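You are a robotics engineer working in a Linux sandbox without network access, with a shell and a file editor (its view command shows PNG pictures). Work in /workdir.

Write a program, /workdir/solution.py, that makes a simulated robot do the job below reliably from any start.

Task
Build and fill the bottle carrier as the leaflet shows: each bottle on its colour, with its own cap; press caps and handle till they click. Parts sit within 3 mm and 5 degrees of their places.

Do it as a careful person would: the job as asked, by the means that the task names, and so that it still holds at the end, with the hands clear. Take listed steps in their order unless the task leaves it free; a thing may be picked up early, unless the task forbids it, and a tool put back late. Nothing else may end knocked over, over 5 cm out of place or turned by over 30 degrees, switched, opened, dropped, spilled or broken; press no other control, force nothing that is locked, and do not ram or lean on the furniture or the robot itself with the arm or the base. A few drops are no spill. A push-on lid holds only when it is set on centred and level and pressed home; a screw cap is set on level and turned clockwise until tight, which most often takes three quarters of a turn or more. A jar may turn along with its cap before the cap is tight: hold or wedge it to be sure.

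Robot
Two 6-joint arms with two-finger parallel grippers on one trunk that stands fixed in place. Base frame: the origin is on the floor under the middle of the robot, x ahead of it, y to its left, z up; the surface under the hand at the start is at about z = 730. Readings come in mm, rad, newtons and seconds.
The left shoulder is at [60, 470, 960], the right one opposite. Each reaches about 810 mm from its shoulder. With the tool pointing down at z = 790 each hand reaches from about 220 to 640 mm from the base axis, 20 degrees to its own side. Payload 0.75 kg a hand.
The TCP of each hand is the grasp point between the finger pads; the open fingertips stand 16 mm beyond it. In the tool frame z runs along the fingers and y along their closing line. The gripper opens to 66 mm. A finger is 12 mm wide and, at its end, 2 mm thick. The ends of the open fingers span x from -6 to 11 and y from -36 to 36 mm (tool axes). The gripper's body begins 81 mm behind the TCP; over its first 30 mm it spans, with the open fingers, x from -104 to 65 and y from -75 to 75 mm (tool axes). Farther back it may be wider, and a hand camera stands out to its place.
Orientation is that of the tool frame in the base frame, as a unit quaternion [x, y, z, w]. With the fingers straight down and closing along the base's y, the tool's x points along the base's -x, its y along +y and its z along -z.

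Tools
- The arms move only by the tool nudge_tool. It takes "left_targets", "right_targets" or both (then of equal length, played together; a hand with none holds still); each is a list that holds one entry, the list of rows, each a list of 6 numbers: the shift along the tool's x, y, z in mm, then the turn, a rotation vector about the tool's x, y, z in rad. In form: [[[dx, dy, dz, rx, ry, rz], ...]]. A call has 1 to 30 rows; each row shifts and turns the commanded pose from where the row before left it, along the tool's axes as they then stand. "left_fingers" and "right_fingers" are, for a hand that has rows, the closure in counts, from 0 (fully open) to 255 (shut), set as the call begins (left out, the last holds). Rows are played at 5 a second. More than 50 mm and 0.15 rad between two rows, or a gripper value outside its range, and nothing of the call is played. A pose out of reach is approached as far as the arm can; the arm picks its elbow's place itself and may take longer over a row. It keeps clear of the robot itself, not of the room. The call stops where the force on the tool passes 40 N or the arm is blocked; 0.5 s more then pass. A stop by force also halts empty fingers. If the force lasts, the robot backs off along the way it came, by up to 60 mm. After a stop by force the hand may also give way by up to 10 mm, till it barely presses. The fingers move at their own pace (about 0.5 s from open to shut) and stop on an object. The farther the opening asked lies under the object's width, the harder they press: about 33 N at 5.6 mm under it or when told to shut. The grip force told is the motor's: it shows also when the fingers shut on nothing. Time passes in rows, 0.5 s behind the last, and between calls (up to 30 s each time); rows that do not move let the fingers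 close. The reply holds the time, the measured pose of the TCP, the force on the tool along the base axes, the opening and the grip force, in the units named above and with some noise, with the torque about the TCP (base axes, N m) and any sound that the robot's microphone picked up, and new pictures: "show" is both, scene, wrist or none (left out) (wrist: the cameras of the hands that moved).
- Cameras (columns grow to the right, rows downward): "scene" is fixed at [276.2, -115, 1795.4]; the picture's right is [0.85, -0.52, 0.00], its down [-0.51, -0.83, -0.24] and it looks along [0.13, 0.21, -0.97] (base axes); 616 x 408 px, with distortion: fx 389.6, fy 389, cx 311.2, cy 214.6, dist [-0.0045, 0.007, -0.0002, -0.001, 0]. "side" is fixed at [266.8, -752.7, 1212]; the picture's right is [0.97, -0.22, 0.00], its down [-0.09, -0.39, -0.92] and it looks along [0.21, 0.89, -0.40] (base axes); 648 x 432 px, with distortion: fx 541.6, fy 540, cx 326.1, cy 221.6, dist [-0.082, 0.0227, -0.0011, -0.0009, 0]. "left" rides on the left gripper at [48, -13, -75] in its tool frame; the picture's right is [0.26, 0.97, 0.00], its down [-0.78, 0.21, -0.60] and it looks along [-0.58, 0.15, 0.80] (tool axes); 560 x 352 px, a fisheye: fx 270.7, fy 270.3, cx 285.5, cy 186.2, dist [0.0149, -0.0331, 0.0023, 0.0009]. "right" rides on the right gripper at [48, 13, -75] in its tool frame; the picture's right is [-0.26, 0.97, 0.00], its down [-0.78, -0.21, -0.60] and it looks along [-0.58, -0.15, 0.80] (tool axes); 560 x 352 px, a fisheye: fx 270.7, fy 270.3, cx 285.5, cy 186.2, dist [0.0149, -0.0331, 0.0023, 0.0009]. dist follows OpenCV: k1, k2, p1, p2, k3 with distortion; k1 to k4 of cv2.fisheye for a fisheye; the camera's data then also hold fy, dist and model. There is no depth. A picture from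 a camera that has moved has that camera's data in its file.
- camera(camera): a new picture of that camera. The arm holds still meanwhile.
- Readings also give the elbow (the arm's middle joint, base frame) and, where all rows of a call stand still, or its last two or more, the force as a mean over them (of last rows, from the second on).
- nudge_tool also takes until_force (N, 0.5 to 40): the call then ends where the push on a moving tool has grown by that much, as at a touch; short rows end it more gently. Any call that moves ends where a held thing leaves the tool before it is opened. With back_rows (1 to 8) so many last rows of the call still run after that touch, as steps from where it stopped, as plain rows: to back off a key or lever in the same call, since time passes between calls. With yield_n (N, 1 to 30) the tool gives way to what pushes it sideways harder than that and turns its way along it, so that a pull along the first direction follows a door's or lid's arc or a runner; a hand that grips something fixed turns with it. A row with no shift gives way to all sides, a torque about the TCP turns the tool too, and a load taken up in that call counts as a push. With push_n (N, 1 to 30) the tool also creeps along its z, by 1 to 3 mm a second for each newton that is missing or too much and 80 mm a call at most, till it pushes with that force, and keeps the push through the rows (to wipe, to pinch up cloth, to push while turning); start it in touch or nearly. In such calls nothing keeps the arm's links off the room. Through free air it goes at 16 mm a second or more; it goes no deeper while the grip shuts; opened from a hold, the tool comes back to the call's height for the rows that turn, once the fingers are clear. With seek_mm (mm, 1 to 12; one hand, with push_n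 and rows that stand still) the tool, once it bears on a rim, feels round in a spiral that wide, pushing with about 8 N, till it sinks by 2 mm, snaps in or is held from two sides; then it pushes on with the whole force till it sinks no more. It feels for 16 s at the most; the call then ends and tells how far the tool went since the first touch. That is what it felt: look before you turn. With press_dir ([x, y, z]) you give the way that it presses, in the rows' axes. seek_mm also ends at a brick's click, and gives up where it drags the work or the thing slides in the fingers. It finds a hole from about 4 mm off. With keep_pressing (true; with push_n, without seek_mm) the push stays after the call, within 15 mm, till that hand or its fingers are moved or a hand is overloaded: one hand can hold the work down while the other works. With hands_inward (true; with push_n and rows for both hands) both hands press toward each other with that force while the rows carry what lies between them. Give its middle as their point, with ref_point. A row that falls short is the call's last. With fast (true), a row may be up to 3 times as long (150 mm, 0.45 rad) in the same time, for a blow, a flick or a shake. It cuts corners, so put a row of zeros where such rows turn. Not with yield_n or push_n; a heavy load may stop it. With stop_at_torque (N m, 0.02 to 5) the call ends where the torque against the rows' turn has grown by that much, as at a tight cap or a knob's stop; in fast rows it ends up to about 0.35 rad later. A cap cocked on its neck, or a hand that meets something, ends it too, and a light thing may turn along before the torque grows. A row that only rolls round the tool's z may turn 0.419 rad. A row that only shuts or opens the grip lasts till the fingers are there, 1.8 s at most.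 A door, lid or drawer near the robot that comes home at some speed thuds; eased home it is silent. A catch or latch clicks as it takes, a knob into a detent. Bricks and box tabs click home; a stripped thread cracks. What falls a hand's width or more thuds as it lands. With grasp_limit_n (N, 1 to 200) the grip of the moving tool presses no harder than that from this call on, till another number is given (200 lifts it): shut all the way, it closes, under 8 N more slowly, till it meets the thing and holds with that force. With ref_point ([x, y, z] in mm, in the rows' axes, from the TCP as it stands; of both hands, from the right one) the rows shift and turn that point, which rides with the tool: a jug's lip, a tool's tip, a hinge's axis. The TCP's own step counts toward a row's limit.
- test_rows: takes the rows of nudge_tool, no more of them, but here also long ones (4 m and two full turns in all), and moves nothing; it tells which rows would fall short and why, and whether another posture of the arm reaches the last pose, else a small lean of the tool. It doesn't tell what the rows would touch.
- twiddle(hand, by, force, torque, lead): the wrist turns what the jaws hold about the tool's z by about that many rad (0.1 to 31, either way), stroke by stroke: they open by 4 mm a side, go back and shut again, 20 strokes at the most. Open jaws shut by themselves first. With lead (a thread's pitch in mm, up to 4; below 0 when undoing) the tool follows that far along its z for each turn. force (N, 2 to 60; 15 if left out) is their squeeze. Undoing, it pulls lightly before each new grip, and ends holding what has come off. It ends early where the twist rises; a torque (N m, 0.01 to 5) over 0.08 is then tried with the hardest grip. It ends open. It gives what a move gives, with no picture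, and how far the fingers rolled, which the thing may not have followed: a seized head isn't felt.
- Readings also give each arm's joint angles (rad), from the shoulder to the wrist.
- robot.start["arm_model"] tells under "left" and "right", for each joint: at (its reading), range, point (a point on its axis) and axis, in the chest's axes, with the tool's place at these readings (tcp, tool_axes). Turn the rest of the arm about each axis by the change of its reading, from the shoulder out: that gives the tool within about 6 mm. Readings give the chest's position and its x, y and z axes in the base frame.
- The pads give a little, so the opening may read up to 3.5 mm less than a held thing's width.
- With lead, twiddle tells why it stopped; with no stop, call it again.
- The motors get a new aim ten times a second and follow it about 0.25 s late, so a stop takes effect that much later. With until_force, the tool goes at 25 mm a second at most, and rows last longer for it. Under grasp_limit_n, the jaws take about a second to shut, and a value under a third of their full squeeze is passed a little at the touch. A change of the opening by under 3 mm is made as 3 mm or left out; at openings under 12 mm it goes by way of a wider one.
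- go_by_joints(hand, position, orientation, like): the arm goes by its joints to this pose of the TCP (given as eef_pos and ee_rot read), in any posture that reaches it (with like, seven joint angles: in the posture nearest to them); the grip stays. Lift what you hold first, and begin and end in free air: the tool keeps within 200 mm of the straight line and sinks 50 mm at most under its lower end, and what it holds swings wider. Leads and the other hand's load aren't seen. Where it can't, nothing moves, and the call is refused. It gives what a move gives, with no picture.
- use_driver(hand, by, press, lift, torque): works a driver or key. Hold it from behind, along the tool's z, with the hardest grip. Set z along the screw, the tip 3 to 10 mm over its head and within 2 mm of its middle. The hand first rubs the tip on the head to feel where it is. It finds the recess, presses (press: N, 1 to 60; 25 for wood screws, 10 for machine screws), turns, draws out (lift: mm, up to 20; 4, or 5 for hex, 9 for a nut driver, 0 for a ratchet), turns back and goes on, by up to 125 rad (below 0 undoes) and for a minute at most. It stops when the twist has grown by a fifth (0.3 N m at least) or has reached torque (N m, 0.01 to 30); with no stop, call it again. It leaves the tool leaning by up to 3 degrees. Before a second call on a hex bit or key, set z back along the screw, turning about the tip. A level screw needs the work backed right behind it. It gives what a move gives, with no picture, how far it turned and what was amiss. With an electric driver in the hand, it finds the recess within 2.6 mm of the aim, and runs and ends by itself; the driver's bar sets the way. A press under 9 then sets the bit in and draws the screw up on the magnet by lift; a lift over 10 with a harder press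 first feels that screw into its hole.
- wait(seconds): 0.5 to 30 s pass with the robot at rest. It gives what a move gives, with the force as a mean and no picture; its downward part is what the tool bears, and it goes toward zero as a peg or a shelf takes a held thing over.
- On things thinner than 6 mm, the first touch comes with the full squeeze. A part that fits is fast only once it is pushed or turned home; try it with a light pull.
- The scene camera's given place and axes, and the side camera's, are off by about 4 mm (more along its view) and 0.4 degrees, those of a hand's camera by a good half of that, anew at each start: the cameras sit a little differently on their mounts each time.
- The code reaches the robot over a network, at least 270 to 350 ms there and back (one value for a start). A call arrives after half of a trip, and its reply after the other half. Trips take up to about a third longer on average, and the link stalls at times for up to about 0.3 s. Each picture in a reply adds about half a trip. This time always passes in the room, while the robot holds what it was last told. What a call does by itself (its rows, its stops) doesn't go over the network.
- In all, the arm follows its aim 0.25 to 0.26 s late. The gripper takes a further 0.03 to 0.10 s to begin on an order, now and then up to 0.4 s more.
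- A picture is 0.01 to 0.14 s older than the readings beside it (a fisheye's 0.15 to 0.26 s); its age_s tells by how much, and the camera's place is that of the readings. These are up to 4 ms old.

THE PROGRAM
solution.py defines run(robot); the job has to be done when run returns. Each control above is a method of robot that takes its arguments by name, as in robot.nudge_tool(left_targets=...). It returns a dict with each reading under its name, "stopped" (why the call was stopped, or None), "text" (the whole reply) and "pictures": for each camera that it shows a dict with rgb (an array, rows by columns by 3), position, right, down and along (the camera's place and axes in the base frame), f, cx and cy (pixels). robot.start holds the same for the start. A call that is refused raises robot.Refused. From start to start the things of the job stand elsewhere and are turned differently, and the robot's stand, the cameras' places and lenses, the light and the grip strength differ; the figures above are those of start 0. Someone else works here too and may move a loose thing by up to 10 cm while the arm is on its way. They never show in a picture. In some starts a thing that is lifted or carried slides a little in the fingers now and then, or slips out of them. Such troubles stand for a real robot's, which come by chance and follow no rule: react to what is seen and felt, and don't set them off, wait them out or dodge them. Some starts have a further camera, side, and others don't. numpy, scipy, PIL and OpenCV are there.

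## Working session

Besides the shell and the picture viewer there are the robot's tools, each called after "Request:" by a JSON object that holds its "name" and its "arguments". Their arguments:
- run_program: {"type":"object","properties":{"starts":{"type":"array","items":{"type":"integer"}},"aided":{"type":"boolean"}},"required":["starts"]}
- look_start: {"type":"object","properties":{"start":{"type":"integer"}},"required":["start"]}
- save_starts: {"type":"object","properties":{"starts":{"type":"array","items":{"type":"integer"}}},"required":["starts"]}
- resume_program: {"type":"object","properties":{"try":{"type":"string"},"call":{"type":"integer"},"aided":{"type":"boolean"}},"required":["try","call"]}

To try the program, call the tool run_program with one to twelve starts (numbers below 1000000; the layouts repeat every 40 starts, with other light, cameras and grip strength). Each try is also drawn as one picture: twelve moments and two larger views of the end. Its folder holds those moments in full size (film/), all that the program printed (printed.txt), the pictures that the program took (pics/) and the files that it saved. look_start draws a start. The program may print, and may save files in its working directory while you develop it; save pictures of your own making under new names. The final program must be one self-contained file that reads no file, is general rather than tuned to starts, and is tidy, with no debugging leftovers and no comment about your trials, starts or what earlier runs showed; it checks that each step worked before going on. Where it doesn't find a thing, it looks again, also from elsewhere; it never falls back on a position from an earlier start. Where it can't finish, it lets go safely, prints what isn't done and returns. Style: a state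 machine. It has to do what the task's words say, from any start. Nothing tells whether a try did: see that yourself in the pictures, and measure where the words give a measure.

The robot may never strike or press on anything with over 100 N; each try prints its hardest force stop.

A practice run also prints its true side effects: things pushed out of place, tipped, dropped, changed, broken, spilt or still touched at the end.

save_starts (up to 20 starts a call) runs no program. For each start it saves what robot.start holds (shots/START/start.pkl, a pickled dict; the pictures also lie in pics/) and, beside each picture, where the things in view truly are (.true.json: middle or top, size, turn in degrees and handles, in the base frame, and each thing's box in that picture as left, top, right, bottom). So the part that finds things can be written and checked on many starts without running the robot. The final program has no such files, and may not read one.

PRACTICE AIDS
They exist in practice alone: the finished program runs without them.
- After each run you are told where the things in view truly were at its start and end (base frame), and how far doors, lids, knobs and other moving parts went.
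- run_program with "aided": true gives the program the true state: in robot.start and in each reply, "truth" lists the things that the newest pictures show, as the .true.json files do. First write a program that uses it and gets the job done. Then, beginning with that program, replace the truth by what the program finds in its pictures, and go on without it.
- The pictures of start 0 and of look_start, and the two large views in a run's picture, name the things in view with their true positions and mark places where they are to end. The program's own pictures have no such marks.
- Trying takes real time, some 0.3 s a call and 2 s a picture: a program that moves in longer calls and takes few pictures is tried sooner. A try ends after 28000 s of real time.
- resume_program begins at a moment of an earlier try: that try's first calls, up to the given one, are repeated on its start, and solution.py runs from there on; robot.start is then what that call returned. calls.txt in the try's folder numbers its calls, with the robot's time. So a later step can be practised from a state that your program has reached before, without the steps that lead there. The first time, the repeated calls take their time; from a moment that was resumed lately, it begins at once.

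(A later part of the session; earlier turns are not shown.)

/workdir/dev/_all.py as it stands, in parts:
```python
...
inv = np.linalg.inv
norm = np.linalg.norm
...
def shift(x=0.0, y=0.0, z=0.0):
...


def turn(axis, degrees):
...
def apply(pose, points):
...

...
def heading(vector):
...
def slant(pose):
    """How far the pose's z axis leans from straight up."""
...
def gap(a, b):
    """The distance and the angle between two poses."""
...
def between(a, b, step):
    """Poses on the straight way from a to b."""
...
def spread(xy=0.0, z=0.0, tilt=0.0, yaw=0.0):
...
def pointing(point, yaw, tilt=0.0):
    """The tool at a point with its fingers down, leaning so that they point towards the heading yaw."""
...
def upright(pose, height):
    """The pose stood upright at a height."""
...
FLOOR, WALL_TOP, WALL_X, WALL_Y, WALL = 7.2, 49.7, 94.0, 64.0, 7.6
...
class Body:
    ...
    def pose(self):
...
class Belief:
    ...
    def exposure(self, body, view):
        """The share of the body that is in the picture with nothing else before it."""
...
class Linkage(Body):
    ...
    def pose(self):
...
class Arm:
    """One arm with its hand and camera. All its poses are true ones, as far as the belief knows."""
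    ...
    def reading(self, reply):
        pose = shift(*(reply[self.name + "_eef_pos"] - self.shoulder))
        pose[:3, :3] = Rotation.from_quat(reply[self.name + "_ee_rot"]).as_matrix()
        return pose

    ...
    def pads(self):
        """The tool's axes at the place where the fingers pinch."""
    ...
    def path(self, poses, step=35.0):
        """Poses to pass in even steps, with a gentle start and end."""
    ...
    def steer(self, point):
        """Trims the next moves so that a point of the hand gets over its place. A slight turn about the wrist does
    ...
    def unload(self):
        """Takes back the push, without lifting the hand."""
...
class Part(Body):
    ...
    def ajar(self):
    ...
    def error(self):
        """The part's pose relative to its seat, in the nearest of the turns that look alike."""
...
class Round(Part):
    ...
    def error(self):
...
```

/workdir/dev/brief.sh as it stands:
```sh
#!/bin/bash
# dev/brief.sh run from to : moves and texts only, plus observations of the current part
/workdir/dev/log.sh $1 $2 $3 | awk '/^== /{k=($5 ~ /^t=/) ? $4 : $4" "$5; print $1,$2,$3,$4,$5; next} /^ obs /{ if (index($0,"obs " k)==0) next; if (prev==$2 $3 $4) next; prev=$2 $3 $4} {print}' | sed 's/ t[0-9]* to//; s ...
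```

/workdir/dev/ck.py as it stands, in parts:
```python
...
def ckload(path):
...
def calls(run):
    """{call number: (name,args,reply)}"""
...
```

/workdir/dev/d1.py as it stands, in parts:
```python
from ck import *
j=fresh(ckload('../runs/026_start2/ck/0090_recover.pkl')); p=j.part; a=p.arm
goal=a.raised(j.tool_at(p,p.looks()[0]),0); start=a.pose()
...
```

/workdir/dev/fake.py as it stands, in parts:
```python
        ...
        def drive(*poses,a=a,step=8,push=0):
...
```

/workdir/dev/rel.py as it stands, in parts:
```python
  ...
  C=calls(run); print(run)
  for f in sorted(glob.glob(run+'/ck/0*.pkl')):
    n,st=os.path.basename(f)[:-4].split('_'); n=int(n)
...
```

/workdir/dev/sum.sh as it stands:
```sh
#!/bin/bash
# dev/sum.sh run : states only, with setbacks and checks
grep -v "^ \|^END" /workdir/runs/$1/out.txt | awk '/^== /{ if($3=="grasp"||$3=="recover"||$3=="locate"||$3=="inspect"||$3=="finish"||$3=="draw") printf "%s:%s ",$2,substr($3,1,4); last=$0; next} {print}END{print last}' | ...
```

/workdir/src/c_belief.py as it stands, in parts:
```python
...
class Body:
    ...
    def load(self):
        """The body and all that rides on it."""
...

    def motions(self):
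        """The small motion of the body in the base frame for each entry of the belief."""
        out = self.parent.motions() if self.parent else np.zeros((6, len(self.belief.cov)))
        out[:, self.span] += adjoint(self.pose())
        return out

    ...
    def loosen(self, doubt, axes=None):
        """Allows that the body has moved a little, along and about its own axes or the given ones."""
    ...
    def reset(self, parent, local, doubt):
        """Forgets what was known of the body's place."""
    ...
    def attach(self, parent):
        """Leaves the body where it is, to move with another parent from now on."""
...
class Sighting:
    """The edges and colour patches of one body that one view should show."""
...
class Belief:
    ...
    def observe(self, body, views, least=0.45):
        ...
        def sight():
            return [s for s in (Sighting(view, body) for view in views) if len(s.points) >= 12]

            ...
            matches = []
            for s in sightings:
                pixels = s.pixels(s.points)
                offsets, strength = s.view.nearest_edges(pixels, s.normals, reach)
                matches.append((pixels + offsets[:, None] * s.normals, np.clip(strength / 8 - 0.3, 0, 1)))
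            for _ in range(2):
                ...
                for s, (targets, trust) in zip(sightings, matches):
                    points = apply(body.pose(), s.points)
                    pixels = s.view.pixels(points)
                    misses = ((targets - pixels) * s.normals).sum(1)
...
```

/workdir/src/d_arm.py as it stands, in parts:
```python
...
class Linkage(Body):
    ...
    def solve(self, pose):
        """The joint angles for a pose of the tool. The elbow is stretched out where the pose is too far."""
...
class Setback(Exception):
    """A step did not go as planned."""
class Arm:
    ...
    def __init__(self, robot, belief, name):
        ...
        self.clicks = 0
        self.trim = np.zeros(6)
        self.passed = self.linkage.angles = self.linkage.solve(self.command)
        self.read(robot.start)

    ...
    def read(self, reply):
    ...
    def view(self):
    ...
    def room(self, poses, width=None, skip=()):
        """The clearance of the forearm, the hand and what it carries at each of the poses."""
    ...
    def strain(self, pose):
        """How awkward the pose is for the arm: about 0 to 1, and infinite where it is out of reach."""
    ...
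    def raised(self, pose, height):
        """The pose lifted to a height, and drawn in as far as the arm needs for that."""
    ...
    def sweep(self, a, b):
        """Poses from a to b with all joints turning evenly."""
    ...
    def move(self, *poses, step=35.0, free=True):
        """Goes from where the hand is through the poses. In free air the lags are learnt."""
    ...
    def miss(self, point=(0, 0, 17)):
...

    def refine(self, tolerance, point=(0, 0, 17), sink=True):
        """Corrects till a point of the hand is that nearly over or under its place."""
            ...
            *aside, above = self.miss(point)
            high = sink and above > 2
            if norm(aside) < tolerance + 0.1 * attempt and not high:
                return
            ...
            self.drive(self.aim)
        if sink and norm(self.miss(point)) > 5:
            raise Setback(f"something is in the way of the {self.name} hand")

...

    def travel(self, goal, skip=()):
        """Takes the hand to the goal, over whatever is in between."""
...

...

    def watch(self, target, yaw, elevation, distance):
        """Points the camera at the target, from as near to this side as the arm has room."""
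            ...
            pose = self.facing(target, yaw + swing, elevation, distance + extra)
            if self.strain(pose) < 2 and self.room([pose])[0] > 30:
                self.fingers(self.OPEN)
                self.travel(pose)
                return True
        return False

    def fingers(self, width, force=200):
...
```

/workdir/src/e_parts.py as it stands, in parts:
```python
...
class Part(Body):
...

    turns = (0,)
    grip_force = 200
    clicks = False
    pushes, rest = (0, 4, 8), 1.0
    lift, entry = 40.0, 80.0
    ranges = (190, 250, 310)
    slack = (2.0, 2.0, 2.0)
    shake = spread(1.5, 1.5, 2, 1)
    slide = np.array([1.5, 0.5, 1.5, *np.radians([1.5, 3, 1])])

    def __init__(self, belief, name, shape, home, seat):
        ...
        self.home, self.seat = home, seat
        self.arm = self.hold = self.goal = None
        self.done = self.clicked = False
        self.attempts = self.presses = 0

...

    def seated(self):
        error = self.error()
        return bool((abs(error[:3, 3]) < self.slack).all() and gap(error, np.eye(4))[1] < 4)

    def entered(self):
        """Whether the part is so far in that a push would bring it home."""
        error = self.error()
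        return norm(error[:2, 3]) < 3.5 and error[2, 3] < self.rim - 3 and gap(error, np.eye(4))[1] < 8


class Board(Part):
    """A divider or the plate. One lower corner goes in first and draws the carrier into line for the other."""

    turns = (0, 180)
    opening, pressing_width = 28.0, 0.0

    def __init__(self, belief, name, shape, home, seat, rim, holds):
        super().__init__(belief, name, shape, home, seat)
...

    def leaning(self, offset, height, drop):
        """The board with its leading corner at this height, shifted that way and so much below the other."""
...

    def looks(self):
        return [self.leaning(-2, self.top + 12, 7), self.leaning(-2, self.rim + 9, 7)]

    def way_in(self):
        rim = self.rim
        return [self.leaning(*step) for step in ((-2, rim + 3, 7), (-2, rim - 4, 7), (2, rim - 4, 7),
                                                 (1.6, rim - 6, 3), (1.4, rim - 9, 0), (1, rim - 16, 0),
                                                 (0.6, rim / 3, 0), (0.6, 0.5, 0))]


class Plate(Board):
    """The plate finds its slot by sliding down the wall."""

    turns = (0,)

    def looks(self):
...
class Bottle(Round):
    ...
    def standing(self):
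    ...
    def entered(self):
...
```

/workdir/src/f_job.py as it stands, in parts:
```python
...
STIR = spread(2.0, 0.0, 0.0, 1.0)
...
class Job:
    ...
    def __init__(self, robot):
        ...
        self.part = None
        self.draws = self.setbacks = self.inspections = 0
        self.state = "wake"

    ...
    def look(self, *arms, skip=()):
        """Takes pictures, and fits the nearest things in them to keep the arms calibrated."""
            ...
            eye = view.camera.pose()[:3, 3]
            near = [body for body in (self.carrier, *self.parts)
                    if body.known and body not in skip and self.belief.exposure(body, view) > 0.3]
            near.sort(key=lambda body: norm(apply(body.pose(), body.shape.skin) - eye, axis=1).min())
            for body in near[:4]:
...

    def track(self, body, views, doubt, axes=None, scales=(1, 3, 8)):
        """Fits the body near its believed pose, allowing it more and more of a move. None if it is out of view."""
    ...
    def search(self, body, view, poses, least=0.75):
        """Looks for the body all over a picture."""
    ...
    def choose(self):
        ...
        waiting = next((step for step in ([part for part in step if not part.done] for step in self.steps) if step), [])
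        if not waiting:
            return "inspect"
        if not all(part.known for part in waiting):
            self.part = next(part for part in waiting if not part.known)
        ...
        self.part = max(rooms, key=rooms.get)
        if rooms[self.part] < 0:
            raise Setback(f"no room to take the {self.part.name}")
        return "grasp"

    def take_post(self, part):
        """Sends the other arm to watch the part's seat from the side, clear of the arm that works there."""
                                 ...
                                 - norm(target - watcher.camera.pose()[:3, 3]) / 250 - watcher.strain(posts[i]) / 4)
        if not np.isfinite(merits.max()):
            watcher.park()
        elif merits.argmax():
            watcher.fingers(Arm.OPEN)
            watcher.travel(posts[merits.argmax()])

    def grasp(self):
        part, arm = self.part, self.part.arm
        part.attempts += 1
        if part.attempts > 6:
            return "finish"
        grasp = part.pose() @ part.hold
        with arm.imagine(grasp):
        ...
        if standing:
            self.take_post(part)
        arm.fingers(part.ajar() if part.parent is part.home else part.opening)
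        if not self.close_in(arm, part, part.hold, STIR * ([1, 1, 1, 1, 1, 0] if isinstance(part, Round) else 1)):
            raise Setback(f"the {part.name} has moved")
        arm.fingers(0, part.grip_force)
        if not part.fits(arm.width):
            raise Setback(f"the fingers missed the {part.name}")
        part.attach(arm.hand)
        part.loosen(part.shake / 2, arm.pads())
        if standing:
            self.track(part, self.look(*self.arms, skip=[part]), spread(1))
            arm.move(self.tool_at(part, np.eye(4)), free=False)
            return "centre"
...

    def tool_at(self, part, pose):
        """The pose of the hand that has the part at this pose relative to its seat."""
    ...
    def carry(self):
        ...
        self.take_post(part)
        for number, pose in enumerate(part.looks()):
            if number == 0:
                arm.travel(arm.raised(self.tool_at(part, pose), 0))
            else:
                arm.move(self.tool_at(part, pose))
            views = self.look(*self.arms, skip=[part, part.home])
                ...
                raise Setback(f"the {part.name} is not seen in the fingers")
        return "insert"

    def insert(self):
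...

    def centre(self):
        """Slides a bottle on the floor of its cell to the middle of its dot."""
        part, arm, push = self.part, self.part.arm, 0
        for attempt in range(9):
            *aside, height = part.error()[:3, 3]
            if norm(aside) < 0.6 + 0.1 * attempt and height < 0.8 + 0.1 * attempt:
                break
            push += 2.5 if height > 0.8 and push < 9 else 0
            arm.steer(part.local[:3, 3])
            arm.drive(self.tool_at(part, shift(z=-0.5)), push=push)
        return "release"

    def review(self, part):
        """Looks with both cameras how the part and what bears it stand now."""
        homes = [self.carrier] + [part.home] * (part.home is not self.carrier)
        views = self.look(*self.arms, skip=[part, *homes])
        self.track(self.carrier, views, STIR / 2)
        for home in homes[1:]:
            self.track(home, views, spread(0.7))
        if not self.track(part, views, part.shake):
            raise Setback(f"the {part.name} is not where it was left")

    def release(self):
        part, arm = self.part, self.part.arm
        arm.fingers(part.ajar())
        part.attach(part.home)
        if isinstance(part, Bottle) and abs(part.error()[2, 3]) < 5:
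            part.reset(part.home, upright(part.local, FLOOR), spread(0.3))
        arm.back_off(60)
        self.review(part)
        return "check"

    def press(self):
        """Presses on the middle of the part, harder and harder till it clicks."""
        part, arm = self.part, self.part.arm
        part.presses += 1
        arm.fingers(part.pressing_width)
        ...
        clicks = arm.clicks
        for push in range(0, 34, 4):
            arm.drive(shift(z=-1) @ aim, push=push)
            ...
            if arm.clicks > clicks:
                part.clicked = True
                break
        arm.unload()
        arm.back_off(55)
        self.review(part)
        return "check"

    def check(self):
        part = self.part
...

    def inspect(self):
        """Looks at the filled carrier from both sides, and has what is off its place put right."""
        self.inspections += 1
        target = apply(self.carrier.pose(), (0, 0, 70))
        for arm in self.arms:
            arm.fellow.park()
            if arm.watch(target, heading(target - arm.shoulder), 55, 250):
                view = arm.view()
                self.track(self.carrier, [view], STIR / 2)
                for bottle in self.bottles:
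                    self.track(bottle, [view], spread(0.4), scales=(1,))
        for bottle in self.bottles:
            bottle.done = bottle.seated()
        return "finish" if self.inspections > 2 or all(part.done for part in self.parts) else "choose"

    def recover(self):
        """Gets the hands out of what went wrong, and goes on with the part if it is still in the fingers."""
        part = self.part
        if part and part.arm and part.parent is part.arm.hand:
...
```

```bash
cd /workdir; dev/sum.sh 026_start1 | head -50; cd dev; python tr.py 026_start4 222 245 "plate" | grep "|" | cut -c1-150
```

```text
33:draw 48:draw 61:gras long divider True False [-0.6 0.4 -0.3 0.5 0.3 0.1] 
92:gras short divider True False [-0.3 0.4 -0.2 -0.3 0.3 0.1] 
123:gras short divider True False [-0.1 1.1 -0.4 0.5 -0.2 -0.2] 
152:gras name plate True False [0.5 -0.1 -0.5 -0.8 0.4 -0.4] 
183:gras green bottle True False [0.5 0.8 0. 0 0 0.] 
217:gras purple bottle False False [3.1 1.8 0. 0. 0 -0.] 
248:gras purple bottle False False [2.6 2.2 0. 0. 0 -0.] 
263:gras purple bottle True False [1.3 1.1 0 0. 0 0.] 
279:gras orange bottle False False [2.4 1.3 0. 0. 0. 0.] 
310:gras orange bottle True False [0.4 1.5 0. 0 0. 0.] 
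328:gras yellow bottle False False [1.7 0.8 0. 0. 0 0.] 
357:gras yellow bottle True False [1.1 1.2 0. 0. 0. 0.] 
373:gras red bottle True False [0.2 0.2 0. 0. 0. 0.] 
406:gras blue bottle True False [0.4 1.1 0. 0 0 0.] 
430:gras red cap True False [-0.1 0.3 1.2 0.2 0 0.] [-0.2 0.8 -0.]
red cap True True [0 0.7 0.3 0.4 0.5 -0.] [-1. 1. 0.]
478:gras orange cap True False [-0.7 -0.8 1.2 -0.7 0.3 0.] [0.5 1.5 0.]
orange cap True True [-1.1 -0.4 0.1 -1.4 0.3 0.] [0.3 1.2 -0.]
520:gras blue cap True False [-1.3 -0.1 1.2 -0.5 0 0.] [0.6 1.4 -0.]
blue cap True True [-0.3 0.1 0 -1. 0.6 0.] [0.7 1.5 0.]
561:gras purple cap True False [-0.5 -0.2 1.1 -0.6 -0.9 0.] [0.5 2.1 0.]
purple cap True True [-1. -0.6 -0.1 -0.6 -1. 0.] [-1. 1.7 -0.]
601:gras yellow cap True False [-0.4 0.1 1.3 0.2 0.7 -0.] [1.1 1.3 0.]
yellow cap True True [-0.4 0. 0.3 0.2 1.4 -0.] [1.1 1.3 0.]
639:gras green cap True False [0.5 0.2 1.4 0 0.4 -0.] [0.1 1.1 0.]
green cap True True [0.3 0.1 0.3 -0.5 0.6 -0.] [-0.3 1.1 0.]
682:gras handle True False [0.6 -0.5 0.9 0 0 -0.] 
handle True True [0 -0.1 0.2 0 0.2 -0.1] 
729:insp choose: no room to take the orange bottle
737:reco 738:loca choose: no room to take the orange bottle
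744:reco 744:loca choose: no room to take the orange bottle
750:reco 750:loca choose: no room to take the orange bottle
756:reco 756:loca choose: no room to take the orange bottle
762:reco 762:loca choose: no room to take the orange bottle
768:reco 768:loca choose: no room to take the orange bottle
774:reco 774:loca choose: no room to take the orange bottle
780:reco 780:loca choose: no room to take the orange bottle
786:reco 786:loca choose: no room to take the orange bottle
792:reco 792:loca choose: no room to take the orange bottle
798:reco 798:loca choose: no room to take the orange bottle
804:reco 804:loca choose: no room to take the orange bottle
810:reco 810:loca choose: no room to take the orange bottle
816:reco 816:loca choose: no room to take the orange bottle
822:reco 822:loca choose: no room to take the orange bottle
828:fini not done: the orange bottle
== 828 finish orange bottle t=1560 real=1687 cpu=186
 223 r [232 28 877] err [1.1 -2.3 0.4] 0.3d F [0 0 -2] | [-0.2 -74.5 41.0] t0
 225 r [233 28 824] err [0.6 -1.7 -0.5] 0.5d F [0 -1 2] | [-0.2 -74.5 41.0] t0
 227 r [234 28 802] err [0 -0.4 0.5] 0.2d F [0 2 2] | [-0.2 -74.5 41.0] t0
 228 r fingers 254 w 2.8 F 33.2 | [-0.2 -75.5 41.0] t3
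 229 r [232 27 842] err [-2.9 -5 -10.6] 1.3d F [0 3 -8] [5.4 1.5 28.9] | [-0.2 -75.5 70.0] t1
 230 r [228 19 868] err [-3.8 -3.8 -8.5] 1.2d F [3 8 -6] [2.8 -8.4 56.6] | [6.0 -72.5 98.0] t9
 233 r [230 20 839] err [-4.5 -0.4 -4.8] 1.0d F [0 1 -2] [-0.8 -7.4 32.7] | [4.3 -74.8 72.0] t10
 236 r [235 21 832] err [-3.4 1.1 -5.4] 0.6d F [-1 -2 -2] [-2.5 -2.1 26.1] | [4.4 -73.8 65.0] t10
 237 r [235 21 832] err [1.2 0 -5.4] 0.6d F [-2 -3 -4] [-1.4 2.7 26.1] | [3.3 -74.8 65.0] t10
 238 r [235 21 832] err [1.6 -0.1 -5.4] 0.6d F [-1 -2 -3] [-1.3 3.2 26] | [3.3 -74.8 65.0] t10
 239 r [235 21 832] err [1.4 -0.3 -5.5] 0.5d F [-2 -5 -3] [-1.1 2.8 26] | [3.3 -74.8 65.0] t10
 240 r [235 21 832] err [1.4 -0.2 -5.5] 0.5d F [-2 -3 -4] [-1.2 2.8 26] | [3.3 -74.8 65.0] t10
 241 r [235 21 832] err [1.7 0.8 -5.7] 0.6d F [0 -1 -3] [-2.5 2.8 25.8] | [3.4 -73.8 65.0] t10
 242 r [235 21 832] err [1.5 0.7 -5.8] 0.8d F [1 0 -4] [-2.4 2.6 25.7] | [4.3 -74.8 65.0] t10
 243 r [236 21 841] err [-1.2 -4.7 -7.2] 1.5d F [0 0 -9] [3.3 0.9 32.8] | [3.4 -73.8 72.0] t9
 244 r [229 20 866] err [-1.3 -2.2 -4.3] 0.8d F [2 6 -8] [0.9 -5.6 60.9] | [4.4 -73.8 100.0] t10
```

```bash
cd /workdir/dev; python tr.py 026_start1 222 262 "purple juice bottle" | cut -c1-140; python tr.py 026_start1 287 309 "orange juice bottle" | cut -c1-140
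```

```text
 222 l [654 376 812] err [0.4 0 -1.6] 0.1d F [-6 1 1] | 
 223 l fingers 254 w 48.6 F 28.4 | 
 224 l [655 376 920] err [-0.6 -2 -1.7] 0.4d F [1 1 -3] | 
== 224 carry purple bottle
 226 r [274 -63 964] err [0.9 -1.5 -2.3] 0.3d F [3 4 -2] | 
 227 l [347 92 886] err [0.1 -2 1.4] 0.3d F [1 0 1] [-2.1 -0.4 76.4] | [61.5 -32.4 136.0] t0
 obs purple bottle 0228l+0229r q=0.75 [1.6 -0.6 0.4 -0.1 -0.4 0]
 230 l [347 94 836] err [-1.2 -1.5 1.1] 0.3d F [1 -1 1] [-1.8 1.3 26.1] | [63.5 -31.4 86.0] t0
 obs purple bottle 0231l+0232r q=0.79 [0.4 0.1 -0.1 0.1 -0.3 0]
== 232 insert purple bottle
 233 l [348 94 818] err [-0.1 -0.4 0.4] 0.3d F [2 -2 2] [-0.6 0 7.4] | [65.5 -33.4 67.0] t1
 234 l [348 94 814] err [-0.2 0.5 -1.8] 0.2d F [0 -2 2] [0.4 0 1.2] | [66.5 -33.3 61.0] t1
 235 l [348 94 811] err [-0.5 1 0.2] 0.2d F [1 1 7] [0.9 0.4 0.2] | [66.5 -32.3 60.0] t1
== 235 centre purple bottle
 236 l [348 94 810] err [-0.4 1 0.7] 0.2d F [-1 3 7] [0.9 0.3 0.2] | [66.5 -32.3 60.0] t1
 237 l [348 94 810] err [-0.4 0.9 0.7] 0.2d F [-1 3 7] [0.8 0.3 0.2] | [66.5 -32.3 60.0] t1
 238 l [348 94 810] err [0.7 -0.3 0.5] 0.5d F [0 1 7] [-0.6 -1.1 0] | [65.5 -33.4 60.0] t1
 239 l [348 94 810] err [0.8 -0.4 0.5] 0.5d F [0 2 10] [-0.7 -1.2 0] | [65.5 -33.4 60.0] t1
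 240 l [348 94 810] err [0.8 -0.4 0.5] 0.5d F [0 2 6] [-0.8 -1 0] | [65.5 -33.4 60.0] t0
 241 l [348 94 810] err [0.8 -0.4 0.5] 0.5d F [0 0 5] [-0.8 -1 0] | [65.5 -33.4 60.0] t0
 242 l [348 94 810] err [-1.1 0.9 0.7] 0.2d F [-1 1 5] [0.8 1.3 0.2] | [66.5 -32.3 60.0] t1
 243 l [348 94 810] err [-1.1 1 0.7] 0.2d F [1 0 6] [0.9 1.3 0.2] | [66.5 -32.3 60.0] t1
 244 l [348 94 810] err [-1 1 0.7] 0.2d F [-2 3 6] [0.9 1.2 0.2] | [66.5 -32.3 60.0] t1
== 244 release purple bottle
 245 l fingers 15 w 62.7 F 0.1 | [67.5 -31.3 60.0] t0
 246 l [347 94 871] err [1 -0.5 2.5] 0.5d F [0 0 -3] | [67.5 -31.3 60.0] t0
 obs purple bottle 0247l+0248r q=0.90 [-1.3 -2 0 0 0 0]
== 248 check purple bottle
CHECK purple bottle False False [3.1 1.8 0 0 0 0]
== 248 choose purple bottle
== 248 grasp purple bottle
 249 r [229 36 1001] err [-0.5 -0.3 -1.7] 0.5d F [0 -7 -2] | [67.5 -31.3 60.0] t0
 250 l [347 94 896] err [0.5 0 1.6] 0.3d F [0 1 -2] | [67.5 -31.3 60.0] t0
 obs purple bottle 0251l q=0.81 [0 0 0 0 0 0]
 252 l [347 94 843] err [-1 0.8 -0.1] 0.4d F [1 -1 1] | [67.5 -31.3 60.0] t0
 obs purple bottle 0253l q=0.90 [0.1 -0.1 0 0 0 0]
 254 l [347 94 821] err [-2.5 1 -1.6] 0.4d F [0 0 2] | [67.5 -31.3 60.0] t0
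 255 l [347 94 821] err [0.5 -0.9 -3.4] 0.4d F [1 -1 2] | [67.5 -31.3 60.0] t0
 256 l fingers 254 w 48.6 F 27.6 | [67.5 -31.3 60.0] t0
 obs purple bottle 0257l+0258r q=0.84 [0 1.1 0 0 0 0]
 259 l [348 91 817] err [-0.3 0.1 0.1] 0.2d F [-3 5 4] [-0.1 0.3 0.1] | [64.5 -32.4 60.0] t0
== 259 centre purple bottle
== 259 release purple bottle
 260 l fingers 15 w 62.7 F 0.1 | [66.5 -31.3 60.0] t0
 261 l [347 92 878] err [-0.5 -0.6 -1.4] 0.3d F [-1 0 -3] | [66.5 -31.3 60.0] t0
 obs purple bottle 0262l+0263r q=0.93 [-0.2 -1.5 0 0 0 0]

 287 l [654 451 928] err [-1.1 -0.8 -1.9] 0.4d F [0 0 -3] | 
== 287 carry orange bottle
 288 r [263 -140 964] err [-0.2 0.1 0.7] 0.2d F [1 0 2] | 
 290 l [278 30 894] err [-0.8 0.1 0.8] 0.2d F [1 -1 1] [-0.1 0.9 75.8] | [0.3 35.5 135.0] t0
 obs orange bottle 0291l+0292r q=0.70 [1.1 -1.3 -0.3 -0.1 -0.3 0]
 293 l [279 31 845] err [-0.9 -0.5 0.3] 0.4d F [1 -1 2] [-0.5 1 25.3] | [1.3 35.5 85.0] t0
 obs orange bottle 0294l+0295r q=0.81 [0 -0.2 -0.2 -0.1 0.1 0]
== 295 insert orange bottle
 296 l [279 31 827] err [-0.9 0 0.4] 0.5d F [0 -2 1] [0 1.3 7.4] | [1.3 35.5 67.0] t0
 297 l [279 31 827] err [-0.1 -0.6 -0.1] 0.4d F [0 -2 2] [-0.9 0.1 6.9] | [0.3 34.5 67.0] t0
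 298 l [279 31 827] err [-0.2 -0.3 -0.4] 0.4d F [1 -1 1] [-0.6 0.2 6.6] | [1.3 34.5 66.0] t0
 299 l [279 31 823] err [1.1 1.7 -0.4] 0.7d F [0 0 1] [2.3 -1.3 2.6] | [3.4 32.6 63.0] t1
 300 l [279 31 820] err [1.5 0.5 0.4] 0.6d F [0 1 5] [0.8 -1.9 0.5] | [2.4 32.5 60.0] t1
== 300 centre orange bottle
 301 l [279 31 819] err [1.4 -0.1 0.8] 0.6d F [1 0 6] [0 -1.7 0.3] | [1.4 32.5 60.0] t0
 302 l [279 31 819] err [1.6 -0.4 0.8] 0.3d F [0 1 9] [-0.6 -1.6 0.2] | [1.4 32.5 60.0] t0
 303 l [279 31 819] err [1.6 -0.4 0.8] 0.3d F [2 -1 6] [-0.6 -1.6 0.2] | [1.4 32.5 60.0] t0
 304 l [279 31 819] err [1.5 -0.2 0.8] 0.5d F [2 0 8] [-0.5 -1.3 0.3] | [1.4 32.5 60.0] t0
 305 l [279 31 819] err [1.5 -0.2 0.8] 0.4d F [2 -1 6] [-0.5 -1.3 0.3] | [1.4 32.5 60.0] t0
 306 l [279 31 819] err [0.4 0.9 0.9] 0.6d F [1 0 7] [0.8 0.2 0.4] | [2.3 33.5 60.0] t0
== 306 release orange bottle
 307 l fingers 15 w 62.3 F 0.2 | [3.3 34.6 60.0] t0
 308 l [279 32 880] err [-0.3 -0.3 0.7] 0.1d F [-1 0 -3] | [3.3 34.6 60.0] t0
 obs orange bottle 0309l+0310r q=0.89 [-1.2 -0.1 0 0 0 0]
```

```bash
cd /workdir/dev; cat > d2.py <<'E'
from rel import *
for run in ['026_start1','026_start3','026_start4']:
  C=calls('../runs/'+run); print(run)
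  fs=sorted(glob.glob('../runs/'+run+'/ck/0*.pkl'))
  for f in fs:
    n,st=os.path.basename(f)[:-4].split('_'); n=int(n)
    if st!='release': continue
    j=ckload(f); p=j.part
    if not isinstance(p,Bottle): continue
    g=[x for x in fs if x.endswith('check.pkl') and int(os.path.basename(x)[:4])>n][0]; j2=ckload(g)
    a=p.arm; H=a.pose(); yaw=heading(-H[:3,0]); R=turn('z',-yaw)[:2,:2]
    def tr(k):
        t=[t for t in C[k][2]['truth'] if p.name.replace(' ',' juice ') in t['name']]
        return np.array(t[0]['centre'][:2]),t[0]['tilt']
    K=j.carrier.pose()[:2,:2]
    est=R@K@(j2.part.error()[:2,3]-p.error()[:2,3])
    d=C[n+1][2][a.name+'_eef_pos']-np.array(C[n][2][a.name+'_eef_pos'])
    print(n,p.name[:6],a.name[0],'yaw',round(yaw),'rad',round(heading(H[:3,3]-a.shoulder)),'tilt',round(180-slant(H)),'true',(R@(tr(n+1)[0]-tr(n)[0])).round(1),tr(n)[1],'est',est.round(1),'hand',(R@d[:2]).round(1),d[2].round(1),'F',(R@np.array(C[n][2][a.name+'_force'][:2])).round(0),round(C[n][2][a.name+'_force'][2]),'loc',apply(inv(H),apply(p.pose(),(0,0,59)))[:2].round(1),round(slant(p.pose()),1))
E
OMP_NUM_THREADS=1 python d2.py
```

```text
026_start1
213 green  l yaw -60 rad -61 tilt 22 true [0. 0.] 0 est [-1.4 -0.1] hand [-0.2  0.4] 0.1 F [1. 0.] 7 loc [ 5.8 -0.1] 0.3
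244 purple l yaw -136 rad -53 tilt 14 true [ 0.  -1.4] 1 est [-1.1 -1.9] hand [0.1 0. ] 0.0 F [-1. -4.] 6 loc [2.5 0. ] 0.3
259 purple l yaw -46 rad -53 tilt 0 true [-2.1  0.7] 0 est [-3.2  0.6] hand [-1.2  0.3] 0.1 F [-6.  2.] 4 loc [ 2.4 -0.1] 0.2
275 purple l yaw -46 rad -53 tilt 0 true [0. 0.] 0 est [-1.5 -0.2] hand [-0.5  0.1] 0.2 F [-5.  1.] 2 loc [0.2 0.1] 0.1
306 orange l yaw -61 rad -63 tilt 14 true [-1.4 -0.4] 0 est [-1.9 -0.1] hand [-0.4 -0.1] 0.0 F [1. 1.] 7 loc [4.5 0.1] 0.6
324 orange l yaw -61 rad -64 tilt 0 true [0. 0.] 0 est [-1.1 -0.5] hand [0.1 0.3] 0.0 F [-1.  0.] 0 loc [ 0.9 -0. ] 0.4
353 yellow l yaw -46 rad -59 tilt 0 true [0. 0.] 0 est [-1.4  0. ] hand [-0.1  0.2] 0.0 F [-1.  1.] 4 loc [0.7 0. ] 0.2
369 yellow l yaw -46 rad -60 tilt 0 true [0. 0.] 1 est [-0.9 -0.2] hand [-0.1  0.2] 0.0 F [-4.  1.] 0 loc [2.3 0.1] 0.6
402 red bo l yaw -62 rad -67 tilt 7 true [0. 0.] 0 est [-1.  -0.4] hand [ 0.3 -0.1] 0.0 F [ 3. -0.] 5 loc [ 2.7 -0. ] 0.2
426 blue b l yaw -61 rad -57 tilt 0 true [0. 0.] 0 est [-1.3 -0.6] hand [-0.   0.1] 0.0 F [-3.  0.] 4 loc [1.6 0.1] 0.1
026_start3
306 green  l yaw -43 rad -60 tilt 19 true [0. 0.] 0 est [0.9 0.4] hand [0.2 0.3] 0.1 F [2. 0.] 7 loc [ 1.9 -0.1] 0.3
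323 green  l yaw -58 rad -60 tilt 0 true [0. 0.] 0 est [0.5 0.2] hand [-0.9 -0.4] -0.1 F [ 6. -1.] -2 loc [ 3.3 -0.1] 0.1
352 purple l yaw -73 rad -66 tilt 18 true [0. 0.] 0 est [1.3 0.1] hand [-0.1  0.8] 0.2 F [-2. -1.] 5 loc [ 5.5 -0.1] 0.1
380 orange l yaw -73 rad -57 tilt 18 true [-1.3 -0.7] 0 est [0.4 0.2] hand [-0.3  0.2] 0.2 F [2. 1.] 6 loc [ 6.3 -0.1] 0.1
411 yellow l yaw -43 rad -60 tilt 14 true [0.1 1.4] 0 est [1.3 1.2] hand [0.7 0.6] -1.2 F [ 0. -0.] 1 loc [ 5.2 -0.2] 0.4
436 yellow r yaw 47 rad 56 tilt 0 true [0. 0.] 0 est [-0.2  0.6] hand [-0.5  0.5] 0.4 F [7. 1.] -2 loc [2.1 0.1] 0.1
471 red bo l yaw -43 rad -53 tilt 0 true [0. 0.] 0 est [ 0.8 -0.1] hand [-0.  -0.1] -0.4 F [2. 0.] 10 loc [ 2.9 -0.1] 0.3
496 blue b l yaw -43 rad -63 tilt 1 true [0. 0.] 0 est [0.6 0.1] hand [1.6 0.8] -1.4 F [-1. -0.] 9 loc [1.8 0.1] 0.3
026_start4
288 green  l yaw -44 rad -61 tilt 18 true [0. 0.] 0 est [-0.1  0.1] hand [-0.1 -0.6] -0.5 F [1. 1.] 1 loc [ 1.1 -0.1] 0.1
326 purple l yaw -60 rad -67 tilt 17 true [ 0.9 -0.5] 0 est [-0.1  0.1] hand [0.1 0.5] -3.6 F [-1.  1.] 4 loc [ 4.2 -0.1] 0.0
358 orange l yaw -44 rad -57 tilt 18 true [0. 0.] 0 est [-1.2 -0.1] hand [-4.4  0.3] -3.6 F [ 1. -1.] 6 loc [5.3 0. ] 0.1
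386 yellow l yaw -44 rad -61 tilt 14 true [0. 0.] 0 est [-1.2  0.2] hand [-1.8  0.6] -2.1 F [-1.  0.] 4 loc [ 3.9 -0.1] 0.2
414 red bo l yaw -44 rad -53 tilt 1 true [0. 0.] 0 est [-1.1  0.4] hand [-1.4  0.5] -0.1 F [0. 0.] 5 loc [0.8 0. ] 0.3
438 blue b l yaw -44 rad -64 tilt 0 true [-0.7  0.7] 0 est [-0.8  0.3] hand [-1.6  0.9] -0.8 F [ 1. -0.] 4 loc [ 1.8 -0. ] 0.2
```

```bash
cd /workdir; cp -r src /tmp/src_026; python - <<'E'
import re
def sub(path,pairs):
    s=open(path).read()
    for a,b in pairs:
        assert s.count(a)==1,(path,a,s.count(a))
        s=s.replace(a,b)
    open(path,'w').write(s)

sub('src/c_belief.py',[
('''    def motions(self):
        """The small motion of the body in the base frame for each entry of the belief."""''',
'''    def pieces(self):
        """The bodies whose edges together tell where this one is."""
        return [self]

    def motions(self):
        """The small motion of the body in the base frame for each entry of the belief."""'''),
('''            return [s for s in (Sighting(view, body) for view in views) if len(s.points) >= 12]''',
'''            return [s for s in (Sighting(*pair) for pair in product(views, body.pieces())) if len(s.points) >= 12]'''),
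('''                    points = apply(body.pose(), s.points)
                    pixels = s.view.pixels(points)''','''                    points = apply(s.body.pose(), s.points)
                    pixels = s.view.pixels(points)'''),
])

sub('src/d_arm.py',[
('''        self.trim = np.zeros(6)
        self.passed = self.linkage.angles = self.linkage.solve(self.command)''','''        self.trim, self.bias = np.zeros(6), np.zeros(3)
        self.passed = self.linkage.angles = self.linkage.solve(self.command)'''),
('''        if sink and norm(self.miss(point)) > 5:
            raise''','''        if norm(np.maximum(self.miss(point), [-np.inf, -np.inf, 0])) > 5:
            raise'''),
('''    def refine(self, tolerance, point=(0, 0, 17), sink=True):''','''    def refine(self, tolerance, point=(0, 0, 17)):'''),
('''            high = sink and above > 2
''','''            high = above > 2
'''),
])
s=open('src/d_arm.py').read()
a=s.index('    def travel(self'); b=s.index('    def watch(self')
s=s[:a]+'''    def route(self, goal):
        """Poses that take the hand to the goal over whatever is in between, or none if there is no such way."""
        start = self.pose()
        ends = self.room([start, goal])
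        if ends[1] < 0:
            return []
        needed = 18 if gap(start, goal)[0] > 70 else min(18, *ends - 2)
        if self.room(crossing := self.sweep(start, goal)).min() >= needed:
            return crossing
        for height in max(start[2, 3], goal[2, 3]) + np.arange(0, 260, 20):
            up, over = self.raised(start, height), self.raised(goal, height)
            if (self.room(crossing := self.sweep(up, over)).min() >= needed
                    and self.room(between(over, goal, 20)).min() > min(ends[1] - 3, 10)
                    and self.room(between(start, up, 20)).min() > min(ends[0], 0) - 3):
                return [up, *crossing, goal]
        return []

    def go(self, goal):
        """Takes the hand to the goal if the way is free."""
        if way := self.route(goal):
            self.move(*way, step=45)
        return bool(way)

    def travel(self, goal):
        """Takes the hand to the goal, and the other arm out of the way if need be."""
        if not (self.go(goal) or self.fellow.park() and self.go(goal)):
            raise Setback(f"the {self.name} arm has no free way")

    def back_off(self, height):
        self.move(self.raised(self.pose(), self.pose()[2, 3] + height))

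    def park(self):
        home = pointing((300, 330 * self.side, 1000), -30 * self.side)
        return gap(self.pose(), home)[0] > 20 and self.go(home)

'''+s[b:]
s=s.replace('''            if self.strain(pose) < 2 and self.room([pose])[0] > 30:
                self.fingers(self.OPEN)
                self.travel(pose)
                return True''','''            if self.strain(pose) < 2 and self.room([pose], self.OPEN)[0] > 30 and self.go(pose):
                self.fingers(self.OPEN)
                return True''')
open('src/d_arm.py','w').write(s)

sub('src/e_parts.py',[
('''        self.arm = self.hold = self.goal = None
''','''        self.arm = self.hold = self.goal = self.origin = None
'''),
('''    slack = (2.0, 2.0, 2.0)
''',''),
('''        error = self.error()
        return bool((abs(error[:3, 3]) < self.slack).all() and gap(error, np.eye(4))[1] < 4)
''','''        error = self.error()
        *aside, above = apply(error, (0, 0, 0.6 * self.top)) - [0, 0, 0.6 * self.top]
        return norm(aside) < 2.8 and abs(above) < 2 and gap(error, np.eye(4))[1] < 5
'''),
('''        return norm(error[:2, 3]) < 3.5 and error[2, 3] < self.rim - 3 and gap(error, np.eye(4))[1] < 8
''','''        return norm(error[:2, 3]) < 4.5 and error[2, 3] < self.rim - 3 and gap(error, np.eye(4))[1] < 8

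    def let_go(self):
        """Has the belief leave the part where it comes to rest when the fingers open."""
        self.attach(self.home)
        self.loosen(self.shake)
'''),
('''    opening, pressing_width = 28.0, 0.0
''','''    opening, pressing_width = 28.0, 0.0
    drop = 16.0
'''),
('''    def looks(self):
        return [self.leaning(-2, self.top + 12, 7), self.leaning(-2, self.rim + 9, 7)]

    def way_in(self):
        rim = self.rim
        return [self.leaning(*step) for step in ((-2, rim + 3, 7), (-2, rim - 4, 7), (2, rim - 4, 7),
                                                 (1.6, rim - 6, 3), (1.4, rim - 9, 0), (1, rim - 16, 0),
                                                 (0.6, rim / 3, 0), (0.6, 0.5, 0))]
''','''    def looks(self):
        return [self.leaning(-2.5, self.top + 12, self.drop), self.leaning(-2.5, self.rim + 9, self.drop)]

    def way_in(self):
        drop, caught = self.drop, self.rim - self.drop / 2
        steps = ((-2.5, self.rim + 4, drop), (-2.5, caught, drop), (1.5, caught, drop), (1.5, caught - 1, drop / 2),
                 (1.4, caught - 4, 0), (1, caught - 11, 0), (0.6, caught / 3, 0), (0.6, 0.5, 0))
        return [self.leaning(*step) for step in steps]

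    def let_go(self):
        if self.entered() and self.error()[2, 3] < 4:
            self.reset(self.home, self.goal, spread(0.8, 1, 1, 0.5))
        else:
            super().let_go()
'''),
('''    turns = (0,)

    def looks(self):
        return [shift(y=-4) @ self.leaning(-2, WALL_TOP + 12, 7), shift(y=-2.5) @ self.leaning(-2, self.rim + 9, 7)]
''','''    turns = (0,)
    drop = 10.0

    def looks(self):
        return [shift(y=-3.5) @ pose for pose in super().looks()]
'''),
('''    def seated(self):
        error = self.error()
        return norm(error[:2, 3]) < (2.5 if self.done else min(2.5, 1.6 + 0.2 * self.attempts)) and self.standing()
''','''    def pieces(self):
        return self.load()

    def seated(self):
        """A bottle without its cap has to be nearer to its place, since capping shifts it."""
        slack = (1.4 if len(self.load()) == 1 else 2.2) + 0.2 * self.attempts
        return self.standing() and norm(self.error()[:2, 3]) < min(slack, 3)
'''),
('''    def entered(self):
        return False

''','''    def entered(self):
        return False

    def let_go(self):
        self.attach(self.home)
        if abs(self.error()[2, 3]) < 5:
            self.reset(self.home, upright(self.local, FLOOR), self.shake)
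        else:
            self.loosen(spread(2, 2, 3))

'''),
('''    def looks(self):
        return [shift(*(-28 * self.hold[:2, 0]), 45), shift(z=22)]
''','''    def let_go(self):
        if self.entered() and self.error()[2, 3] < 5:
            bottle = self.home
            bottle.reset(bottle.home, bottle.local @ shift(*self.error()[:2, 3] / 2), bottle.shake)
            self.reset(bottle, shift(z=1) @ self.seat, spread(0.25, 1, 0.8))
        else:
            super().let_go()

    def looks(self):
        return [shift(*(-28 * self.hold[:2, 0]), 45), shift(z=22)]
'''),
])
E
grep -n "skip" src/d_arm.py; grep -n "travel(" src/*.py
```

```text
167:    def room(self, poses, width=None, skip=()):
170:        movers += [(body.shape, inv(self.pose()) @ body.pose()) for body in self.belief.solids(skip)
172:        skip = [*skip, *self.limbs, *(body for body in self.belief.bodies if body.rides(self.hand))]
175:        return np.minimum(self.belief.clearance(movers, poses, skip),
176:                          self.belief.clearance([(self.forearm.shape, np.eye(4))], forearms, skip))
src/d_arm.py:342:    def travel(self, goal):
src/f_job.py:304:                arm.travel(arm.raised(stop, 0))
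src/f_job.py:379:            watcher.travel(posts[merits.argmax()])
src/f_job.py:419:                arm.travel(arm.raised(self.tool_at(part, pose), 0))
src/f_job.py:490:        arm.travel(shift(z=25) @ aim)
```

```bash
cd /workdir; cat > dev/ed.py <<'E'
def sub(path,pairs):
    s=open('/workdir/src/'+path).read()
    for a,b in pairs:
        assert s.count(a)==1,(path,a,s.count(a))
        s=s.replace(a,b)
    open('/workdir/src/'+path,'w').write(s)
def method(path,name,text,cls=None):
    """replace a method (up to the next def/class at the same or lower depth)"""
    import re
    s=open('/workdir/src/'+path).read(); o=s.index('class '+cls) if cls else 0
    a=s.index('    def '+name+'(',o); m=re.compile(r'\n(    def |    @|    # -|\nclass |\ndef )').search(s,a+5)
    b=m.start()+1 if m else len(s)
    tail='' if not m or not text else '\n' if not m[1].startswith('\n') else '\n'
    s=s[:a]+(text.strip('\n')+'\n' if text else '')+tail+s[b:]
    open('/workdir/src/'+path,'w').write(s)
E
cd dev; python - <<'E'
from ed import *
F='f_job.py'
sub(F,[
('''        self.draws = self.setbacks = self.inspections = 0
''','''        self.draws = self.setbacks = 0
        self.inspected = False
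'''),
('''            near = [body for body in (self.carrier, *self.parts)
                    if body.known and body not in skip and self.belief.exposure(body, view) > 0.3]
''','''            near = [body for body in (self.carrier, *self.parts) if body.known and body not in skip
                    and body.parent not in self.bottles and self.belief.exposure(body, view) > 0.3]
'''),
('''        if not waiting:
            return "inspect"
''','''        if waiting in ([], [self.handle]) and not self.inspected:
            return "inspect"
        if not waiting:
            return "finish"
'''),
('''        if rooms[self.part] < 0:
            raise Setback(f"no room to take the {self.part.name}")
''','''        self.part.attempts += 1
        if self.part.attempts > 7:
            return "finish"
        if rooms[self.part] < 0:
            raise Setback(f"no room to take the {self.part.name}")
'''),
('''        part.attempts += 1
        if part.attempts > 6:
            return "finish"
        grasp = part''','''        self.inspected = False
        grasp = part'''),
('''        if not np.isfinite(merits.max()):
            watcher.park()
        elif merits.argmax():
            watcher.fingers(Arm.OPEN)
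            watcher.travel(posts[merits.argmax()])
''','''        if any(i == 0 or watcher.go(posts[i]) for i in np.argsort(-merits)[:6] if np.isfinite(merits[i])):
            watcher.fingers(Arm.OPEN)
        else:
            watcher.park()
'''),
('''        part.attach(arm.hand)
        part.loosen(part.shake / 2, arm.pads())
        if standing:
            self.track(part, self.look(*self.arms, skip=[part]), spread(1))
''','''        part.origin = arm.pose()
        part.attach(arm.hand)
        part.loosen(part.shake / 2, arm.pads())
        if standing:
            self.track(part, self.look(*self.arms, skip=[part]), spread(0.3), scales=(1, 8))
'''),
('''        self.take_post(part)
        for number, pose in enumerate(part.looks()):
            if number == 0:
                arm.travel(arm.raised(self.tool_at(part, pose), 0))
''','''        for number, pose in enumerate(part.looks()):
            if number == 0:
                arm.travel(arm.raised(self.tool_at(part, pose), 0))
                self.take_post(part)
'''),
('''        return "insert"
''','''        if isinstance(part, Bottle):
            part.local = shift(*arm.bias) @ part.local
        return "insert"
'''),
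('''        for push in range(0, 34, 4):''','''        for push in range(0, 34 if part.clicks else 18, 4):'''),
])
method(F,'centre','''
    def centre(self):
        """Slides a bottle on the floor of its cell to the middle of its dot."""
        part, arm, push = self.part, self.part.arm, 0
        for attempt in range(8):
            *aside, height = part.error()[:3, 3]
            if norm(aside) < 0.6 + 0.12 * attempt and height < 1.2 + 0.15 * attempt:
                break
            push += 2 if height > 1.2 and push < 8 else 0
            arm.steer(part.local[:3, 3])
            arm.drive(self.tool_at(part, np.eye(4)), push=push)
        return "release"
''')
method(F,'review','''
    def review(self, part):
        """Looks with both cameras how the part and what bears it stand now."""
        views = self.look(*self.arms, skip=[part, part.home, self.carrier])
        self.track(self.carrier, views, STIR / 2)
        if part.home is not self.carrier:
            self.track(part.home, views, spread(0.5), scales=(1, 3))
        if not self.track(part, views, part.shake / 10, scales=(1, 10, 30, 80)):
            raise Setback(f"the {part.name} is not where it was left")
''')
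method(F,'release','''
    def release(self):
        """Lets the part go. Where a bottle then stands tells how far the cameras misjudge one in the fingers."""
        part, arm = self.part, self.part.arm
        expected, first = part.error()[:3, 3], part.attempts == 1
        part.let_go()
        arm.fingers(part.ajar())
        arm.back_off(60)
        self.review(part)
        if isinstance(part, Bottle) and part.standing() and first:
            surprise = (inv(arm.pose()) @ self.carrier.pose())[:3, :2] @ (part.error()[:2, 3] - expected[:2])
            arm.bias += np.clip(surprise, -1.5, 1.5) * [0.6, 0.3, 0]
        return "check"
''')
sub(F,[('''                part.clicked = True
                break
        arm.unload()
''','''                part.clicked = True
                break
        arm.unload()
        if part.clicked:
            part.reset(part.home, part.goal, part.shake / 10)
        else:
            part.loosen(part.shake / 2)
''')])
method(F,'inspect','''
    def inspect(self):
        """Looks at the filled carrier from both sides, and has what is off its place put right."""
        target = apply(self.carrier.pose(), (0, 0, 70))
        for bottle in self.bottles:
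            bottle.loosen(bottle.shake / 2)
        for arm in self.arms:
            arm.fellow.park()
            if arm.watch(target, heading(target - arm.shoulder), 60, 230):
                view = arm.view()
                self.track(self.carrier, [view], STIR / 2)
                for bottle in self.bottles:
                    self.track(bottle, [view], bottle.shake / 5, scales=(1,))
        for bottle in self.bottles:
            bottle.done = bottle.seated()
        self.inspected = True
        return "choose"
''')
E
cd ..; cat dev/fake.py | head -70; grep -h "obs .* bottle .*+" runs/026_start[14]/out.txt | awk '{print $5}' | sort | uniq -c | head -30
```

```text
"""Offline smoke test: kinematic robot with perfect truth, no pictures."""
from lib import *
import time
from geo import truth
def make(s):
    st=pickle.load(open(f'/workdir/shots/{s}/start.pkl','rb'))
    class Rb:
        start=st; Refused=KeyError
    job=Job(Rb); t=truth(s); g=lambda n:[x for x in t if n in x['name']]
    c=g('base')[0]; job.carrier.local=shift(*c['centre'][:2],730)@turn('z',c['yaw'])@shift(0,4.5)
    L=g('long')[0]; job.kit.local=shift(*L['centre'][:2],730)@turn('z',L['yaw'])
    for p,xy in zip((*job.boards,job.handle),((0,0),(-45,-55),(-45,-110),(78,-85),(0,54.5))): p.parent=job.kit; p.local=shift(*xy,6)
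    for b,cp,col in zip(job.bottles,job.caps,COLOURS):
        b.local=shift(*g(col+' juice bottle')[0]['centre'][:2],736); x=g(col+' juice cap')
        cp.local=shift(*x[0]['centre'][:2],x[0]['centre'][2]-8) if x else shift(330,260,730)
    d=job.bottles[1].local[:3,3]-job.bottles[3].local[:3,3]; job.tray.local=job.bottles[5].local@turn('z',heading(d)-90)@shift(-93,0,-6)
    for a in job.arms:
        def drive(*poses,a=a,step=8,push=0):
            for p in a.path([a.aim,*poses],step):
                if not np.isfinite(a.strain(p)) and job.state!='wake': job.warn.append((job.state,job.part and job.part.name,a.name,np.degrees(a.joints(p)).round().tolist())); break
            a.linkage.angles=a.joints(poses[-1]); a.aim=poses[-1]; a.clicks+=push>=12; job.n+=1
        def fingers(w,force=0,a=a):
            a.width=w if w else (job.part.width if job.part else WALL); a.hand.shape=gripper_shape(a.width); a.opening=w
        a.drive=drive; a.fingers=fingers; a.anchor=lambda:None; a.view=lambda a=a:a.eye
    job.belief.observe=lambda *a,**k:1.; job.take_stock=lambda v:None; job.search=lambda *a:True; job.warn=[]; job.n=0
    return job
if __name__=='__main__':
  for s in eval(sys.argv[1]):
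    job=make(s); t=time.time(); out=[]; so=sys.stdout
    while job.state:
        st=job.state
        if st=='check': job.part.local=job.part.goal.copy()
        job.step()
        if st=='draw': out.append(str(desc(job.carrier.pose())[[0,1,3]].round()))
        if st=='choose' and job.state=='grasp': out.append(f"{job.part.name[:2]}{job.part.arm.name[0].upper()}{180-slant(job.part.hold):.0f}/{job.plan_grasp(job.part):.0f}")
    print(s,f'{time.time()-t:.0f}s',' '.join(out),job.warn[:3])
      3 q=0.65
      1 q=0.66
      1 q=0.67
      2 q=0.68
      3 q=0.70
      2 q=0.71
      2 q=0.72
      4 q=0.73
      4 q=0.74
     11 q=0.75
     11 q=0.76
      6 q=0.77
      6 q=0.78
      8 q=0.79
      8 q=0.80
      4 q=0.81
      3 q=0.82
      6 q=0.83
      7 q=0.84
      4 q=0.85
      8 q=0.86
      1 q=0.87
      5 q=0.88
      5 q=0.89
      5 q=0.90
      3 q=0.91
      5 q=0.92
      2 q=0.93
      1 q=0.94
      1 q=0.95
```

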